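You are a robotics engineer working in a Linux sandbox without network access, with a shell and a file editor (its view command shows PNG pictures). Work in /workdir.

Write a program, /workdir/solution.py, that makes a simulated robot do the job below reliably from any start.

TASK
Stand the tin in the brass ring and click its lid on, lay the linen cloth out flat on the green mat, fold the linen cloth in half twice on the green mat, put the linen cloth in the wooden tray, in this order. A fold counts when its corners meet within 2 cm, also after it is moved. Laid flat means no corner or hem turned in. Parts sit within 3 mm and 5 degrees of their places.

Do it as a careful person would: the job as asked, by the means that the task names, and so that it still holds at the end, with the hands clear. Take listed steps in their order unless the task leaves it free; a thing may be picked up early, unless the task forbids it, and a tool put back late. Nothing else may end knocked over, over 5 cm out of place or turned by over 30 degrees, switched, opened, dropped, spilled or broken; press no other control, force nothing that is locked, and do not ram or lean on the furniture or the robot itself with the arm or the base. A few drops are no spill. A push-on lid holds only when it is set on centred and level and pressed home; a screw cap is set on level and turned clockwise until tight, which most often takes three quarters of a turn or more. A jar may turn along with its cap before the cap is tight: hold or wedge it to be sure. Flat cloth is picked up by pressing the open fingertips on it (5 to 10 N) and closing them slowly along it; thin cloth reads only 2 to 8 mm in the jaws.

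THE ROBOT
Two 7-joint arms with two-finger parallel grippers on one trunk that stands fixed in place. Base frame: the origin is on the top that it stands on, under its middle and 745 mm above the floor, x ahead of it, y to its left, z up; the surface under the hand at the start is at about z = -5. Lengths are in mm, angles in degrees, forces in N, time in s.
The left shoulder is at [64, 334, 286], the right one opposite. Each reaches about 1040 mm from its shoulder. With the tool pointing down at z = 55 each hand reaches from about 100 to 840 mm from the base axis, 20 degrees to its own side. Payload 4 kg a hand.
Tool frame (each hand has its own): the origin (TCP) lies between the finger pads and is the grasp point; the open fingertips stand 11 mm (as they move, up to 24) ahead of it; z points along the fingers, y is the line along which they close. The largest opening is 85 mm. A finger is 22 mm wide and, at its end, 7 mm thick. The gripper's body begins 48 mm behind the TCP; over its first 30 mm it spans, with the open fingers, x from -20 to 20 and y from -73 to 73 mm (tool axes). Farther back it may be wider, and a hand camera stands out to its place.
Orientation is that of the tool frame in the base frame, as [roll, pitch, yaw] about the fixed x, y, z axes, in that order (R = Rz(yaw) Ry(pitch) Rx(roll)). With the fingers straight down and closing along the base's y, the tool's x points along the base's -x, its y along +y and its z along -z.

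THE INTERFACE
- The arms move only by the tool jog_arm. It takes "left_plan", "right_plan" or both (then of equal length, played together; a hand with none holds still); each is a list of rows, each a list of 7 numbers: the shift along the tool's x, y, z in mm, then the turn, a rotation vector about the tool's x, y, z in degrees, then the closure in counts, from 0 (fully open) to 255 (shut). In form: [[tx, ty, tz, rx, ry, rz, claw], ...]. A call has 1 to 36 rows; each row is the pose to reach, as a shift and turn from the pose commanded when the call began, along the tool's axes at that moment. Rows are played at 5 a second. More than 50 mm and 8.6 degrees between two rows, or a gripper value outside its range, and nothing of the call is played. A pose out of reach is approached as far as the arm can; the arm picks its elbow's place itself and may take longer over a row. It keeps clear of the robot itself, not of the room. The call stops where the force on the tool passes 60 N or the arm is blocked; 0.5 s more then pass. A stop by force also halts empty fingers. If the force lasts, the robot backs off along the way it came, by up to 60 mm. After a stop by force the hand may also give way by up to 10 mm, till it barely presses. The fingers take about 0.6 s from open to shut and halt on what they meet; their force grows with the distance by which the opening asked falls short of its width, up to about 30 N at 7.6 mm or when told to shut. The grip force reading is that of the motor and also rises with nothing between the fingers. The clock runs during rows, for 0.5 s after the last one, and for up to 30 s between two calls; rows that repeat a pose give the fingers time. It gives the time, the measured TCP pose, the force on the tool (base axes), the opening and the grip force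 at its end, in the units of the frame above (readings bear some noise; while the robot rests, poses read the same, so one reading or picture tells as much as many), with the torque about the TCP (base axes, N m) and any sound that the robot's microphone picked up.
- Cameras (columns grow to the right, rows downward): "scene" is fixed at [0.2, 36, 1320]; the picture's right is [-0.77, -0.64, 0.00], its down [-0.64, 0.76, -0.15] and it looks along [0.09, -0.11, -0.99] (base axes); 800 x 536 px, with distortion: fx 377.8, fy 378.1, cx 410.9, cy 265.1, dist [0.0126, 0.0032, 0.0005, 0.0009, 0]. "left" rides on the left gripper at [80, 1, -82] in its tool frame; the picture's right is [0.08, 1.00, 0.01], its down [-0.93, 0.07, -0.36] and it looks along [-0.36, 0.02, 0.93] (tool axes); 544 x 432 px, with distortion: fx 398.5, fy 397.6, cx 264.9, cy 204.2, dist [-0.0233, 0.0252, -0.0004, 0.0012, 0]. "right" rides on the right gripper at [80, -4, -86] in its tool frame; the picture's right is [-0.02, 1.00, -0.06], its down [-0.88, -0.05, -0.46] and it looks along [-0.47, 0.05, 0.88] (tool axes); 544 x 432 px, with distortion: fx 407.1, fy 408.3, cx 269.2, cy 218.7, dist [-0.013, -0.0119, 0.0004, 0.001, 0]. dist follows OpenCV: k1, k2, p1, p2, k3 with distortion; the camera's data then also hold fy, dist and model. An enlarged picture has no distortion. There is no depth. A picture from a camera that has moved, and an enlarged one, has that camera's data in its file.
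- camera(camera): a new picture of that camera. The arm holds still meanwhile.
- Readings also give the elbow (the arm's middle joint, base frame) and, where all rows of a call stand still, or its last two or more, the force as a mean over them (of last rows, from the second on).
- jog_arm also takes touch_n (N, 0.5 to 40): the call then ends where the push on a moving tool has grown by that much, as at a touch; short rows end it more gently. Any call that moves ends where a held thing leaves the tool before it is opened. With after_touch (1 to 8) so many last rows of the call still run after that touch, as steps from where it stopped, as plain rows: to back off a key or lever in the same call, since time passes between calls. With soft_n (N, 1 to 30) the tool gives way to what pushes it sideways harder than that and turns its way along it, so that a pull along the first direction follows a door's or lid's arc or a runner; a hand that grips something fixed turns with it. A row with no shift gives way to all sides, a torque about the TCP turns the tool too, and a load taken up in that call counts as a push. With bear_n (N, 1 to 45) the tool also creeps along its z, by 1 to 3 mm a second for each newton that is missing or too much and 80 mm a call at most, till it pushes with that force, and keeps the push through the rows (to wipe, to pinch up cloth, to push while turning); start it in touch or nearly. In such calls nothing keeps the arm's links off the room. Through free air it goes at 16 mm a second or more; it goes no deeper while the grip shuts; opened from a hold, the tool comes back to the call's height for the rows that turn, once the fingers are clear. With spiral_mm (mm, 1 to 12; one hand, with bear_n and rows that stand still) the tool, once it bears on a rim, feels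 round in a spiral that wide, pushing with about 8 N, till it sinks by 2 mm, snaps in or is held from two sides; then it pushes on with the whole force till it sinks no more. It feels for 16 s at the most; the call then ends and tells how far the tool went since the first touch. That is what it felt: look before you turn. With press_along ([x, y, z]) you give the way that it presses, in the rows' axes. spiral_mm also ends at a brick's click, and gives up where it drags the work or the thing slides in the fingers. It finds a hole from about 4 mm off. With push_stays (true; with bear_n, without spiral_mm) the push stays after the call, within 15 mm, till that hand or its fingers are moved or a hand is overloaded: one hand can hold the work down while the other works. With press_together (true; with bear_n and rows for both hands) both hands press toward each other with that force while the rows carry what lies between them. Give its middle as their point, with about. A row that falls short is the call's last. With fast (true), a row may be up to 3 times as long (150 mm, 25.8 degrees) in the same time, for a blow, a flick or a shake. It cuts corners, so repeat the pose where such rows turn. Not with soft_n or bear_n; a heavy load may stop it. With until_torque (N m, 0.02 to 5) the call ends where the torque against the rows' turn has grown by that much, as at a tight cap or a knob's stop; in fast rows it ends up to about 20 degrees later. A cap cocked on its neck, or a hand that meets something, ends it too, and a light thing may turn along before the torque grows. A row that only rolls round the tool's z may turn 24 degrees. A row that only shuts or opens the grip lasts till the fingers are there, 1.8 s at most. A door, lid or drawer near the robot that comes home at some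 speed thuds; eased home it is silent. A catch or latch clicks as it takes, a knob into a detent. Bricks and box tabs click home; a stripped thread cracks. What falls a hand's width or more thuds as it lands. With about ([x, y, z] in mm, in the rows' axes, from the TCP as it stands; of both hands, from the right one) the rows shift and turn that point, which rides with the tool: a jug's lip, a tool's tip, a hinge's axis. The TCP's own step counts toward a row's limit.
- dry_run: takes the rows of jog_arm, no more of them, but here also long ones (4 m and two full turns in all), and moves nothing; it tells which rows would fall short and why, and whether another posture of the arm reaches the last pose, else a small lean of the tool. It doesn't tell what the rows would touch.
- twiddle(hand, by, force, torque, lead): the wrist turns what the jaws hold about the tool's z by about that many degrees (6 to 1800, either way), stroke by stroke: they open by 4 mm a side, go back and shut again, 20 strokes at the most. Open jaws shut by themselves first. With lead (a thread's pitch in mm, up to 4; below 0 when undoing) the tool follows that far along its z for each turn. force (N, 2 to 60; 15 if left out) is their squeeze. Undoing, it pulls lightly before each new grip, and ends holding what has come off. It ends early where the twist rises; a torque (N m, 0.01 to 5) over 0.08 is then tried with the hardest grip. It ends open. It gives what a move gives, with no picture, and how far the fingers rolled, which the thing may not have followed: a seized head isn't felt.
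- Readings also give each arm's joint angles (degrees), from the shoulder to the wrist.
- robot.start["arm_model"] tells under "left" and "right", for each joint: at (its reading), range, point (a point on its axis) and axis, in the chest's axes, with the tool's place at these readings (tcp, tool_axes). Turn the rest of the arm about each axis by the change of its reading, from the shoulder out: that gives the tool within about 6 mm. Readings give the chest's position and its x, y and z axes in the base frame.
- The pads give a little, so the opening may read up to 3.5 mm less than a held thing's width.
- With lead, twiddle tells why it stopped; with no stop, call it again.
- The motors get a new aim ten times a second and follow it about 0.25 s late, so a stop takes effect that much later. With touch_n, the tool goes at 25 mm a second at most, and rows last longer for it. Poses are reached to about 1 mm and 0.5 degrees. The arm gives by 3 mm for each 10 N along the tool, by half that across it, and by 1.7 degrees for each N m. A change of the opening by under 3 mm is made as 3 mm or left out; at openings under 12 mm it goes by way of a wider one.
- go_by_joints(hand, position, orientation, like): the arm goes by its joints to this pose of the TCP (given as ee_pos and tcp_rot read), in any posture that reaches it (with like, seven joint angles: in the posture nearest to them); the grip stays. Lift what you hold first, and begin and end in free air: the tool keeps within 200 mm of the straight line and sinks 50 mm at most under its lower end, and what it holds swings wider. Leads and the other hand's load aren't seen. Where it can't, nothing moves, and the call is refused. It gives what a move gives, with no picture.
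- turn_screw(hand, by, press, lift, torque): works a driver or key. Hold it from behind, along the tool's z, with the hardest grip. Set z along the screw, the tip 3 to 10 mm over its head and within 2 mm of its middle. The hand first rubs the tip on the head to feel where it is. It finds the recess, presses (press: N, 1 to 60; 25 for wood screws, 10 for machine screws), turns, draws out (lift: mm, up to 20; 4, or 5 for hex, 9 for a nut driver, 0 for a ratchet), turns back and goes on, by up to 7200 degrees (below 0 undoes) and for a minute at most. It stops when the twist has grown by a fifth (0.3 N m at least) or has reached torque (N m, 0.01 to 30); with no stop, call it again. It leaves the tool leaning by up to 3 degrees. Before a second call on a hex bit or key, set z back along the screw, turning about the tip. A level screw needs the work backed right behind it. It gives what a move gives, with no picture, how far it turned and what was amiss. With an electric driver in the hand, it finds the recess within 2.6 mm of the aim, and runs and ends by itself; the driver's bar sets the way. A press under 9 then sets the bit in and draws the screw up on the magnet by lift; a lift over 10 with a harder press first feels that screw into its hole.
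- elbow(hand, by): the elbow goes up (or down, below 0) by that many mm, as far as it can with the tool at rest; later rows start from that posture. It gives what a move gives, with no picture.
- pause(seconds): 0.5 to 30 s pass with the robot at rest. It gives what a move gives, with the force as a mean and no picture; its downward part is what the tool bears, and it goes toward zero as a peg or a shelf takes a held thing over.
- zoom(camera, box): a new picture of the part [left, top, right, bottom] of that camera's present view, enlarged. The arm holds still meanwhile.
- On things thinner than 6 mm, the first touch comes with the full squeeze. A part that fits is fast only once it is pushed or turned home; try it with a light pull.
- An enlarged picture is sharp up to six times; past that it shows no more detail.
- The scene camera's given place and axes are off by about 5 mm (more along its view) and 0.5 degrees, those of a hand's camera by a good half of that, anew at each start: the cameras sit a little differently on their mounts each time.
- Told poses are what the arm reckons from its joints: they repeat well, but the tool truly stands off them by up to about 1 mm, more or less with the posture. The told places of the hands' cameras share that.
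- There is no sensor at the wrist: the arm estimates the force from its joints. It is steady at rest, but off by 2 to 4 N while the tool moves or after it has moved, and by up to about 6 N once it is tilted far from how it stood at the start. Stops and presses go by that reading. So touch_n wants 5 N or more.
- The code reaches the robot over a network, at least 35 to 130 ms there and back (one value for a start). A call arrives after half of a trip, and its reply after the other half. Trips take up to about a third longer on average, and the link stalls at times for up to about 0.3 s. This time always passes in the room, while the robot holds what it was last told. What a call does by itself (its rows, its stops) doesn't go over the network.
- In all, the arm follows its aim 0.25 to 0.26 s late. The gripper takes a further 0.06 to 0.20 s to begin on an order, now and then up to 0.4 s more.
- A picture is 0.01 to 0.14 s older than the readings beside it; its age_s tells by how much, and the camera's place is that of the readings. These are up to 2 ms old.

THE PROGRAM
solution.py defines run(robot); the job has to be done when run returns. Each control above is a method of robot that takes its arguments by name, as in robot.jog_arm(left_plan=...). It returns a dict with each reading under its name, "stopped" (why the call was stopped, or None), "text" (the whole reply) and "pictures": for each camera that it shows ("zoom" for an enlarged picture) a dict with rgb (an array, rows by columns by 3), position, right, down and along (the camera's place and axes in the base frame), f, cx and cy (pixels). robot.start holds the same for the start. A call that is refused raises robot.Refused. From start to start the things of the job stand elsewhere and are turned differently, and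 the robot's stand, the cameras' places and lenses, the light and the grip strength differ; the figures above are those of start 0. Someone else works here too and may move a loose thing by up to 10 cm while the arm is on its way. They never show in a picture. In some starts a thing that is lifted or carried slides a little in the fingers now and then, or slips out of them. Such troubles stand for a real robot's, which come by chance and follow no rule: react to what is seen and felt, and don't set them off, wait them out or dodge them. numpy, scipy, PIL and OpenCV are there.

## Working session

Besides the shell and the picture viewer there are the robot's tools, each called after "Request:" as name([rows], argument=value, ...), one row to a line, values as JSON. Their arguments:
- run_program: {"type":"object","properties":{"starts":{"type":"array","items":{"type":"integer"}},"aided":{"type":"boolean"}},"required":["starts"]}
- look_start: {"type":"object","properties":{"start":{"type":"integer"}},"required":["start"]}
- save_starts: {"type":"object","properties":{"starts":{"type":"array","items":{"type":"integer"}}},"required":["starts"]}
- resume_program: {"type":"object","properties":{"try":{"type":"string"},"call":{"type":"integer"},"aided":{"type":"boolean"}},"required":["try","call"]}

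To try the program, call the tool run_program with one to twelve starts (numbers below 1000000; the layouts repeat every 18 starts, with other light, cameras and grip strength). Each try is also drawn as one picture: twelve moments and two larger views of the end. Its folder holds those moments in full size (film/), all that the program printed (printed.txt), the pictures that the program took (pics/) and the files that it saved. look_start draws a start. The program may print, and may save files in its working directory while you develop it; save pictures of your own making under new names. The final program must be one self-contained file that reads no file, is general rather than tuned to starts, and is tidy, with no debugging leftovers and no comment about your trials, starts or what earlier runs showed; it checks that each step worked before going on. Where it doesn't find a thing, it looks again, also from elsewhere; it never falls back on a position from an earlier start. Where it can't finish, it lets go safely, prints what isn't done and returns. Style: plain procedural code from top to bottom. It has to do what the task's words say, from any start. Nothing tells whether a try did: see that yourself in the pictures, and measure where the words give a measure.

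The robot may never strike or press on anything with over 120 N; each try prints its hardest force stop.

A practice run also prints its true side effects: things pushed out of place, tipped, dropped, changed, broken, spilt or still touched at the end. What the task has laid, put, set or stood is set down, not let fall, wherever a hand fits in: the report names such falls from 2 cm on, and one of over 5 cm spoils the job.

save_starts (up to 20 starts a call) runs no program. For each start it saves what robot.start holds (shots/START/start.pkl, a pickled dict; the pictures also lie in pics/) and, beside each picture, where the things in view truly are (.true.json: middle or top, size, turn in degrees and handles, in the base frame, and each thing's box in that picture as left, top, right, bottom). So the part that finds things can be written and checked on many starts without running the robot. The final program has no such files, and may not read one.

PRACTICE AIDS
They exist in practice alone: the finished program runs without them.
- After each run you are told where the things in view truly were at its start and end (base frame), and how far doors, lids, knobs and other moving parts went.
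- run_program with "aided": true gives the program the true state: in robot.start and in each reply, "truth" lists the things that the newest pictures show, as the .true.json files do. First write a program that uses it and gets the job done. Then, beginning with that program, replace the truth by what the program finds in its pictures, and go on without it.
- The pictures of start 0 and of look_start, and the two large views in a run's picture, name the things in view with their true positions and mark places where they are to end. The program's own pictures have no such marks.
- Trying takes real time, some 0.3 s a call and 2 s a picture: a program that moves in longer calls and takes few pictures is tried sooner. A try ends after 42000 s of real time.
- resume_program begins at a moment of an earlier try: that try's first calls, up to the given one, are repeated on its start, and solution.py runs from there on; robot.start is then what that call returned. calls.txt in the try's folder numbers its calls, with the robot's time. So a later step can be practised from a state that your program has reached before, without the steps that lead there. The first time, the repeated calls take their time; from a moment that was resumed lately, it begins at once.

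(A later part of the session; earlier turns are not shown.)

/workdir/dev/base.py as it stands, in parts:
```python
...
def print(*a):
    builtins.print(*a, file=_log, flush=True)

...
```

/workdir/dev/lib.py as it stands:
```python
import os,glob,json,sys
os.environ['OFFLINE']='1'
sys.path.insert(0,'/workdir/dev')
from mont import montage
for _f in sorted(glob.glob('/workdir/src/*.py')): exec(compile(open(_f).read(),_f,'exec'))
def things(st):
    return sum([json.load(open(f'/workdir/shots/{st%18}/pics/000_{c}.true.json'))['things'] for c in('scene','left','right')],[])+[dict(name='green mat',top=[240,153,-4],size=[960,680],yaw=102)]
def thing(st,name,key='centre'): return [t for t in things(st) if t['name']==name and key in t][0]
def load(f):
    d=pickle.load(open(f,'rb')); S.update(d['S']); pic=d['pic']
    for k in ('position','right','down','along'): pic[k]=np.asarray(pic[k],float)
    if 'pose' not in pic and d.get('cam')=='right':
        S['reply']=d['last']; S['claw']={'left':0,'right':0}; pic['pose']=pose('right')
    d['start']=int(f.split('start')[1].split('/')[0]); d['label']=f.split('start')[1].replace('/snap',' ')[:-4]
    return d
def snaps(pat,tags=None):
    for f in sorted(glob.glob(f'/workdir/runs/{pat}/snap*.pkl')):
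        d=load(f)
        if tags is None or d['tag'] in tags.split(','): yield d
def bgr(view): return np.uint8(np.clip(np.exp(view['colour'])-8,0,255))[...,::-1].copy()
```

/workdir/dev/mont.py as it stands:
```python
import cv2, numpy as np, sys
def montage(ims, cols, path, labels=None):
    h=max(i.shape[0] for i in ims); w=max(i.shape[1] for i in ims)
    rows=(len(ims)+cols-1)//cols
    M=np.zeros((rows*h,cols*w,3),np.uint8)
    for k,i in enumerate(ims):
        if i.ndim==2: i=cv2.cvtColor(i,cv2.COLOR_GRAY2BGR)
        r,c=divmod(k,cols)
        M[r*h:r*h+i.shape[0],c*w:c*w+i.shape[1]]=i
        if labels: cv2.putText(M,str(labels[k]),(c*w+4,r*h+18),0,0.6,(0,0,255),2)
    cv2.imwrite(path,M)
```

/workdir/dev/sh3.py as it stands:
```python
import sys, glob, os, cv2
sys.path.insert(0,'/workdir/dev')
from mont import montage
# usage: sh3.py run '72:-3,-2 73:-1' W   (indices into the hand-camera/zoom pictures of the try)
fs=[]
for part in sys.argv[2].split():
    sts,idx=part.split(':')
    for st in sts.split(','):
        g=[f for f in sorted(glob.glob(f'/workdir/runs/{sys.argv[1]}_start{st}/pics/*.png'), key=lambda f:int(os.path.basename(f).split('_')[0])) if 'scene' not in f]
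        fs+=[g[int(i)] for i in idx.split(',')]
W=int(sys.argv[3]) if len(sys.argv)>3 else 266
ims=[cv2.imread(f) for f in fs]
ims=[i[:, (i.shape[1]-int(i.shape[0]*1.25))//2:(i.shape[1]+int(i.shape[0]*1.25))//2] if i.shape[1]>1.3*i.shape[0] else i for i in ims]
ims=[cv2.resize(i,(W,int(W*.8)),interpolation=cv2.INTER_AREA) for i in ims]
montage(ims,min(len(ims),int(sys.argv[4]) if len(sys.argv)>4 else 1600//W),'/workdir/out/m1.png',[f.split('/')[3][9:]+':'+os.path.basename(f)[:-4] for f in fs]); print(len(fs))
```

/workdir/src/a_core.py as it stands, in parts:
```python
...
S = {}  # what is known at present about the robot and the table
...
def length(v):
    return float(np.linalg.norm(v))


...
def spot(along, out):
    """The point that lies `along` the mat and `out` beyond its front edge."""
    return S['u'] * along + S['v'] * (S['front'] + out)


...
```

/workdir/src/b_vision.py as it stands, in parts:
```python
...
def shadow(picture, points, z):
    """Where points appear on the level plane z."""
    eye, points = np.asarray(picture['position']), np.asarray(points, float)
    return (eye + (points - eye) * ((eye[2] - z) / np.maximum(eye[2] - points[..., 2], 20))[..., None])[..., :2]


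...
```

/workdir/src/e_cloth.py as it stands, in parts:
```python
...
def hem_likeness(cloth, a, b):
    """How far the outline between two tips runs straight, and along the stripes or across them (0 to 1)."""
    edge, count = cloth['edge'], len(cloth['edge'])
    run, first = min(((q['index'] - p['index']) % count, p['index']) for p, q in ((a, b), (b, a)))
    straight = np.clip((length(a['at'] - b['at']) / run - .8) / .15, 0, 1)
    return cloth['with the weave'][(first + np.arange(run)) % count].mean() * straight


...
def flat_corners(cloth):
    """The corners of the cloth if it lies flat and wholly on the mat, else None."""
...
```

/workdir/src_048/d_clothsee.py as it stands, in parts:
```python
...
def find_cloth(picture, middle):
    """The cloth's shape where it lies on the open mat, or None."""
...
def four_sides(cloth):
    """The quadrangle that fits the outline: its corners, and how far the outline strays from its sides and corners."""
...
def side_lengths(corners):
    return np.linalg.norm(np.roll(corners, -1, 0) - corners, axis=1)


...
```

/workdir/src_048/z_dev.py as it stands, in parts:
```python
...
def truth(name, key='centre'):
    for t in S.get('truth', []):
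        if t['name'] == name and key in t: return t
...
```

View /workdir/out/m1.png

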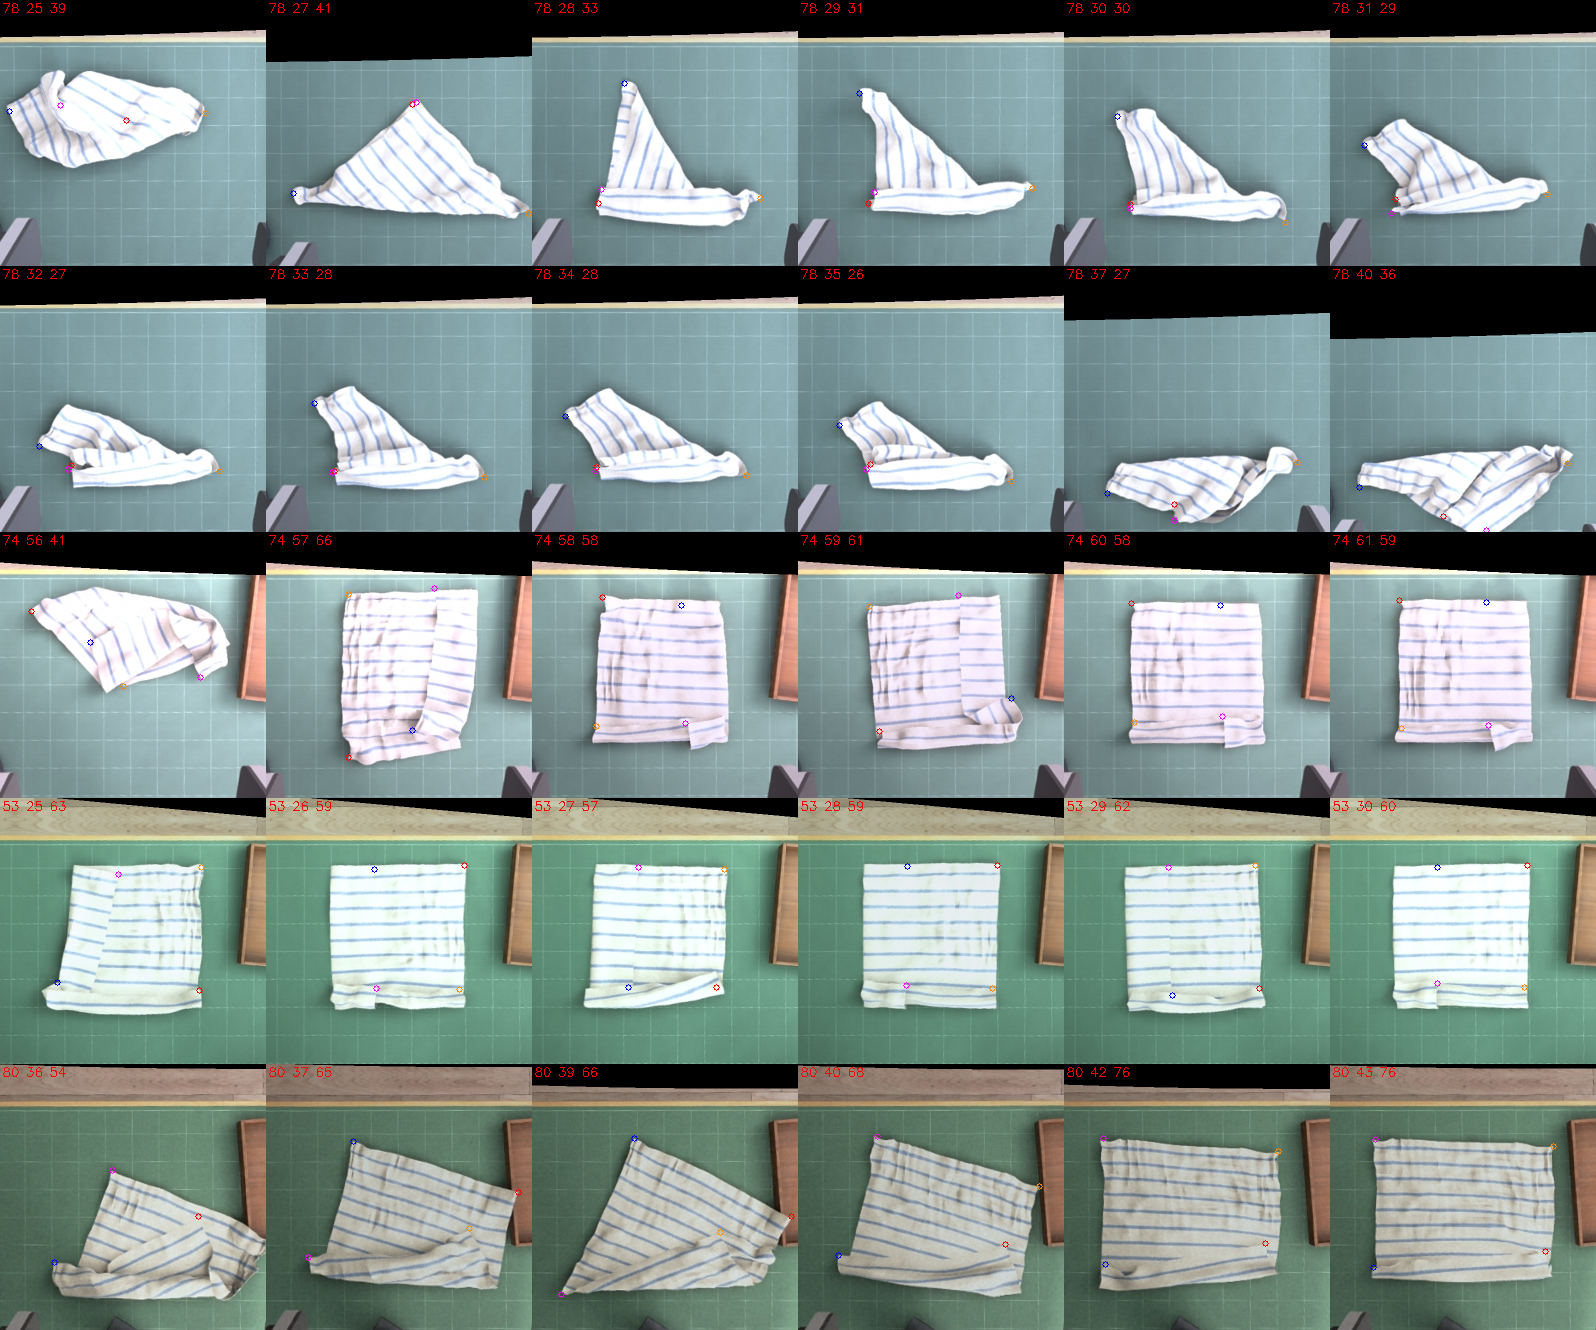

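```bash
cd /workdir/dev; cat > fl.py <<'E'
import os; os.environ['QUIET']='1'
from lib import *
for pat in sys.argv[1].split(','):
  last=None
  for d in snaps(pat+'*','cloth'):
    T=truth('linen cloth')
    if not T or T['lies_open']<.925: continue
    P=np.array(T['own_corners'])
    cl=find_cloth(d['pic'],spot(S['work'],-175))
    if cl is None: continue
    if last is not None and np.abs(P-last).max()<2 and lh<=cl['hidden'].sum(): continue
    last=P; lh=cl['hidden'].sum()
    if lh>60: continue
    c,w,b=four_sides(cl); s=side_lengths(c); sk=abs(length(c[0]-c[2])-length(c[1]-c[3]))
    off=np.linalg.norm(c[:,None]-P[:,:2],axis=-1).min(0)
    print('%s %s %d top%d off%d z%d| s%d+%d w%.0f b%.0f k%d h%d A%d'%(d['label'],'OK' if flat_corners(cl) is not None else '--',T['lies_open']*100+.5,T['top_z']-S['z0'],off.max(),P[:,2].max()-S['z0'],s.min(),np.ptp(s),w,b,sk,lh,cl['mask'].sum()/1000))
E
python3 fl.py 045,049 | paste - - - | column -t -s $'\t'
```

```text
bash: column: command not found
```

```bash
cd /workdir/dev; python3 fl.py 045,049 > ../out/fl.txt; awk '{k=$1" "$3" "$4" "$6; if(k!=p)print; p=k}' ../out/fl.txt | grep -v '^74' | sed 's/top/t/; s/off/o/' | paste - - - 
```

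```text
47 41 -- 98 t15 o14 z15| s327+15 w8 b14 k12 h0 A114	47 43 -- 97 t15 o13 z12| s332+8 w9 b10 k5 h0 A114	47 46 OK 99 t16 o11 z16| s334+8 w6 b6 k0 h0 A116
49 43 -- 95 t12 o15 z9| s328+15 w5 b8 k19 h0 A112	49 45 OK 96 t12 o9 z7| s327+13 w4 b3 k8 h0 A113	50 35 OK 99 t6 o9 z5| s334+6 w8 b4 k3 h0 A115
51 28 -- 94 t10 o8 z8| s331+6 w5 b5 k25 h10 A112	51 30 -- 97 t14 o8 z7| s332+8 w4 b4 k11 h16 A114	51 31 OK 97 t14 o8 z7| s332+8 w4 b5 k11 h0 A115
52 33 -- 97 t11 o9 z6| s332+10 w7 b7 k4 h54 A114	52 34 OK 97 t11 o10 z6| s336+3 w5 b7 k8 h0 A115	53 45 -- 93 t21 o57 z21| s293+61 w20 b17 k22 h0 A107
57 27 -- 94 t25 o20 z12| s330+4 w11 b7 k1 h38 A110	57 31 OK 96 t21 o19 z7| s330+14 w7 b6 k0 h0 A113	60 36 -- 100 t3 o6 z0| s339+5 w9 b5 k4 h30 A117
60 37 OK 100 t3 o6 z0| s338+6 w4 b4 k2 h0 A117	63 27 -- 95 t11 o9 z8| s318+23 w7 b7 k16 h0 A110	63 28 OK 100 t5 o6 z3| s336+5 w3 b3 k1 h0 A115
64 32 -- 94 t13 o11 z8| s323+19 w9 b6 k22 h0 A110	64 35 -- 95 t16 o19 z6| s318+22 w13 b5 k28 h15 A111	64 36 -- 95 t16 o21 z6| s318+22 w14 b5 k29 h0 A111
64 38 -- 97 t13 o11 z3| s325+19 w5 b4 k15 h0 A113	64 39 -- 99 t13 o10 z3| s324+20 w4 b4 k16 h51 A114	64 40 -- 99 t13 o11 z3| s325+19 w5 b4 k14 h37 A114
64 41 -- 99 t13 o10 z3| s324+20 w5 b4 k15 h0 A113	64 42 -- 97 t14 o9 z3| s329+13 w5 b6 k24 h25 A112	64 43 -- 97 t14 o10 z3| s329+13 w5 b6 k23 h0 A112
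64 53 -- 93 t24 o10 z18| s319+23 w6 b7 k21 h0 A109	64 55 -- 96 t16 o13 z9| s326+19 w8 b9 k12 h13 A113	64 58 -- 93 t25 o18 z10| s317+26 w12 b7 k8 h17 A109
64 59 -- 93 t25 o16 z10| s317+26 w11 b8 k7 h0 A109	66 33 -- 94 t16 o13 z14| s316+28 w13 b12 k13 h44 A108	66 35 -- 94 t16 o14 z14| s316+30 w12 b11 k15 h0 A108
66 36 -- 94 t16 o13 z14| s318+25 w13 b13 k13 h45 A109	66 38 -- 94 t16 o14 z14| s318+27 w12 b12 k15 h0 A109	66 43 -- 93 t21 o15 z15| s315+27 w10 b12 k9 h3 A108
66 45 -- 93 t21 o16 z15| s314+27 w10 b12 k9 h0 A108	66 46 -- 93 t23 o18 z15| s314+28 w10 b11 k5 h24 A108	66 48 -- 93 t23 o19 z15| s314+29 w10 b11 k6 h0 A108
66 49 -- 95 t19 o15 z15| s309+34 w10 b11 k1 h29 A108	66 51 -- 95 t19 o16 z15| s309+33 w10 b11 k1 h0 A108	66 52 -- 95 t15 o15 z15| s318+25 w10 b10 k19 h37 A111
66 70 -- 93 t15 o10 z3| s318+19 w9 b7 k14 h17 A108	66 72 -- 93 t15 o9 z3| s318+19 w10 b6 k15 h0 A108	66 73 -- 93 t14 o11 z0| s317+26 w6 b6 k12 h21 A108
66 76 -- 94 t14 o9 z1| s317+26 w9 b7 k16 h32 A109	66 78 -- 94 t14 o10 z1| s316+28 w5 b6 k18 h0 A109	72 29 -- 96 t15 o7 z15| s325+16 w11 b10 k15 h31 A111
72 33 -- 97 t14 o8 z14| s330+7 w5 b5 k23 h19 A112	72 37 -- 98 t13 o6 z13| s333+4 w8 b8 k13 h22 A113	72 43 OK 98 t14 o7 z14| s333+6 w3 b3 k14 h11 A113
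73 33 OK 95 t8 o11 z2| s328+6 w8 b6 k8 h0 A110	75 30 OK 97 t8 o9 z6| s329+9 w4 b7 k0 h0 A112	76 31 -- 100 t6 o9 z1| s336+9 w11 b7 k5 h52 A116
76 32 OK 100 t6 o8 z1| s335+8 w5 b5 k3 h0 A116	78 56 -- 93 t12 o20 z12| s316+27 w10 b11 k13 h57 A107	78 58 -- 93 t12 o21 z12| s316+27 w10 b11 k11 h40 A107
78 59 -- 95 t11 o17 z11| s310+29 w11 b11 k2 h12 A109	78 63 -- 96 t12 o16 z12| s316+22 w11 b11 k2 h30 A110	80 45 -- 99 t9 o8 z2| s335+2 w4 b4 k6 h20 A113
80 46 OK 99 t9 o8 z2| s335+3 w5 b5 k6 h0 A113	82 27 -- 99 t12 o8 z2| s321+26 w8 b7 k1 h39 A113	82 28 -- 98 t12 o8 z2| s325+21 w6 b6 k1 h27 A113
82 29 -- 98 t12 o7 z2| s326+19 w9 b6 k1 h0 A113	82 32 -- 98 t16 o10 z2| s329+13 w10 b6 k4 h25 A113	82 35 -- 100 t7 o7 z2| s333+11 w5 b5 k5 h51 A115
82 37 OK 100 t7 o7 z2| s332+10 w5 b5 k5 h0 A115	87 28 -- 95 t11 o28 z4| s327+7 w9 b9 k17 h0 A110	87 30 -- 94 t10 o27 z6| s330+3 w9 b9 k11 h0 A111
87 32 OK 94 t10 o27 z4| s331+4 w8 b8 k11 h0 A111	88 28 -- 97 t7 o11 z6| s322+22 w7 b10 k3 h37 A113	88 29 -- 99 t6 o10 z6| s326+17 w7 b10 k2 h0 A113
88 30 -- 93 t18 o10 z5| s296+44 w6 b6 k21 h0 A107	88 33 OK 99 t6 o7 z6| s335+4 w5 b7 k3 h14 A115	89 31 OK 100 t9 o8 z2| s339+2 w6 b6 k2 h0 A116
```

```bash
cd /workdir/dev; cat > pr.py <<'E'
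import os; os.environ['QUIET']='1'
from lib import *
rows=[]; n=0
for pat in ('023','026','045','049'):
  last=None
  for d in snaps(pat+'*','cloth'):
    T=truth('linen cloth')
    if not T or T['lies_open']>.92 or 'side' in d['S']: continue
    P=np.array(T['own_corners'])
    if last is not None and np.abs(P-last).max()<3: continue
    last=P
    cl=find_cloth(d['pic'],spot(S['work'],-175))
    if cl is None or cl['hidden'].sum()>150: continue
    n+=1; Q=shadow(d['pic'],P,S['z0']); cr=d['S'].get('crumpled',[])
    for i,a in enumerate(cl['tips']):
      for b in cl['tips'][:i]:
        ap=length(a['at']-b['at'])
        if ap<170: continue
        da,db=[np.linalg.norm(Q-t['at'],axis=1) for t in (a,b)]
        lab=[int(x.min()<22 and np.sort(x)[1]>35) for x in (da,db)]
        rows.append([n,ap,hem_likeness(cl,a,b),a['corner'],b['corner'],*[any(length(xy-t['at'])<75 for xy in cr) for t in (a,b)],cl['mask'].sum()/1000,*lab,(da.argmin()-db.argmin())%2])
np.save('../out/pairs.npy',np.array(rows,float)); print(n,len(rows))
E
python3 pr.py; python3 - <<'E'
import numpy as np
R=np.load('../out/pairs.npy'); good=(R[:,8]*R[:,9]*R[:,10])>0
print('states with a good pair',len(set(R[good,0])),'of',len(set(R[:,0])))
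for h0,h1 in ((0,.1),(.1,.4),(.4,.7),(.7,1.1)):
    print('hem',h0,[ '%d:%d/%d'%(a0,good[m].sum(),m.sum()) for a0,a1 in zip((170,210,240,270,295,320,350,380),(210,240,270,295,320,350,380,600)) for m in [(R[:,2]>=h0)&(R[:,2]<h1)&(R[:,1]>=a0)&(R[:,1]<a1)]])
c=np.r_[R[:,3],R[:,4]]; k=np.r_[R[:,5],R[:,6]]; t=np.r_[R[:,8],R[:,9]]
for kk in (0,1): print('crumpled',kk,['%.2f:%.2f(%d)'%(a,t[m].mean(),m.sum()) for a,b in zip((0,.02,.1,.3,.5,.7),(.02,.1,.3,.5,.7,1)) for m in [(c>=a)&(c<b)&(k==kk)]])
E
grep -h '^CLOTH 1.0' ../runs/04[59]*/log.txt | python3 -c "
import sys,json,numpy as np
print(sorted({round(np.linalg.norm(np.roll(P,1,0)-P,axis=1).mean()) for l in sys.stdin for P in [np.array(json.loads(l[l.index('[['):]))]}))"
```

```text
219 1908
states with a good pair 127 of 219
hem 0 ['170:5/74', '210:4/49', '240:0/76', '270:6/91', '295:3/65', '320:0/88', '350:0/118', '380:0/234']
hem 0.1 ['170:4/43', '210:3/41', '240:2/61', '270:8/65', '295:2/51', '320:1/47', '350:0/31', '380:0/13']
hem 0.4 ['170:4/38', '210:7/42', '240:4/58', '270:12/50', '295:36/60', '320:13/37', '350:1/3', '380:0/1']
hem 0.7 ['170:5/26', '210:8/48', '240:13/143', '270:12/90', '295:53/81', '320:54/84', '350:0/0', '380:0/0']
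crumpled 0 ['0.00:0.34(1101)', '0.02:0.48(300)', '0.10:0.67(291)', '0.30:0.62(231)', '0.50:0.69(258)', '0.70:0.68(436)']
crumpled 1 ['0.00:0.32(639)', '0.02:0.43(181)', '0.10:0.27(169)', '0.30:0.26(76)', '0.50:0.12(50)', '0.70:0.17(84)']
[333, 334, 336]
```

```bash
cd /workdir/dev; python3 - <<'E'
import numpy as np
R=np.load('../out/pairs.npy'); good=(R[:,8]*R[:,9]*R[:,10])>0
n,ap,hem,ca,cb,ka,kb,A=R[:,:8].T
def ev(s):
    idx=[np.flatnonzero(n==k)[np.argmax(s[n==k])] for k in set(n)]
    return good[idx].sum(), (R[idx,8]+R[idx,9]).mean().round(2), ((R[idx,8]*R[idx,9]>0)&~good[idx]).sum(), ap[idx].mean().round(), hem[idx].mean().round(2)
t=lambda c,k:(.25+.75*c)*np.where(k,.1,1)
whole=(hem>.5)&(ap>295)&(ap<365)&(A>55)
print('old',ev(np.minimum(ap,325)/300*(.5+1.5*hem)+.9*(t(ca,ka)+t(cb,kb))-hem*np.maximum(ap-360,0)/60+whole*np.minimum(ap-295,28)/30-9*(ap<190)))
I=np.interp
for wt in (.5,.8,1.1):
  for wh in (0,.4,.8):
    for wl in (1,1.7):
      t=lambda c,k:np.where(k,0,I(c,[0,.15,1],[.1,.8,1]))
      print(wt,wh,wl,*ev(wl*I(hem,[.25,.55],[0,1])*I(ap,[275,300,350,375],[0,1,1,0])+wt*(t(ca,ka)+t(cb,kb))+wh*hem+I(ap,[170,320,340,460],[0,.3,.3,-1])),end=' | ')
  print()
E
```

```text
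old (np.int64(80), np.float64(1.22), np.int64(3), np.float64(290.0), np.float64(0.7))
0.5 0 1 81 1.23 7 298.0 0.61 | 0.5 0 1.7 82 1.21 5 298.0 0.62 | 0.5 0.4 1 82 1.21 3 293.0 0.66 | 0.5 0.4 1.7 82 1.19 3 294.0 0.66 | 0.5 0.8 1 79 1.19 2 291.0 0.69 | 0.5 0.8 1.7 80 1.17 2 292.0 0.68 | 
0.8 0 1 79 1.23 8 296.0 0.62 | 0.8 0 1.7 81 1.22 6 296.0 0.62 | 0.8 0.4 1 80 1.23 5 291.0 0.66 | 0.8 0.4 1.7 82 1.21 4 294.0 0.66 | 0.8 0.8 1 80 1.22 4 290.0 0.68 | 0.8 0.8 1.7 82 1.21 4 291.0 0.67 | 
1.1 0 1 80 1.29 12 294.0 0.61 | 1.1 0 1.7 80 1.25 9 296.0 0.62 | 1.1 0.4 1 81 1.26 6 290.0 0.66 | 1.1 0.4 1.7 80 1.22 6 292.0 0.66 | 1.1 0.8 1 79 1.24 5 288.0 0.67 | 1.1 0.8 1.7 80 1.22 5 290.0 0.67 | 
```

```bash
cd /workdir; python3 dev/sh3.py 049 '77:-9,-8,-7,-1' 400; cd dev; python3 - <<'E'
from lib import *
d=load('/workdir/runs/049_start77/snap22.pkl'); print(truth('wax tin'), S['z0'], S['ring'])
E
grep -h -B1 -A4 'left the tool' ../runs/0{26,45,49}*/log.txt | grep -E 'left the tool|round|at ' | cut -c1-62 | paste - - - | cut -c1-150
```

```text
4
{'name': 'wax tin', 'centre': [663.0, -565.0, 21.0], 'size': [50.0, 50.0, 28.0], 'yaw': -22.0, 'tilt': 153, 'foot_top_z': [-5.0, 47.0]} -7.299999999999997 [ 657.74622646 -551.11118657]
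   ! 254.6 {'stopped': 'stopped in row 1 (left hand): the held	   ! 91.4 {'stopped': 'stopped in row 11 (right hand): the hel	    round tin 0.37
    round tin 0.49	   ! 123.6 {'stopped': 'stopped in row 5 (right hand): the hel	    round lid 0.35
    round lid 0.48	   ! 91.8 {'stopped': 'stopped in row 11 (right hand): the hel	    round tin 0.33
    round tin 0.52	   ! 92.7 {'stopped': 'stopped in row 5 (right hand): the held	    round tin 0.54
  at tin [604.5, -352.9] 27.5	   ! 166.5 {'stopped': 'stopped in row 10 (right hand): the he	    round lid 0.42
    round lid 0.56	   ! 94.4 {'stopped': 'stopped in row 10 (right hand): the hel	    round tin 0.26
    round tin 0.14	   ! 93.2 {'stopped': 'stopped in row 5 (right hand): the held	    round tin 0.65
  at tin [518.5, -488.1] 25.7	   ! 127.1 {'stopped': 'stopped in row 8 (right hand): the hel	    round tin 0.69
    round tin 0.68		
```

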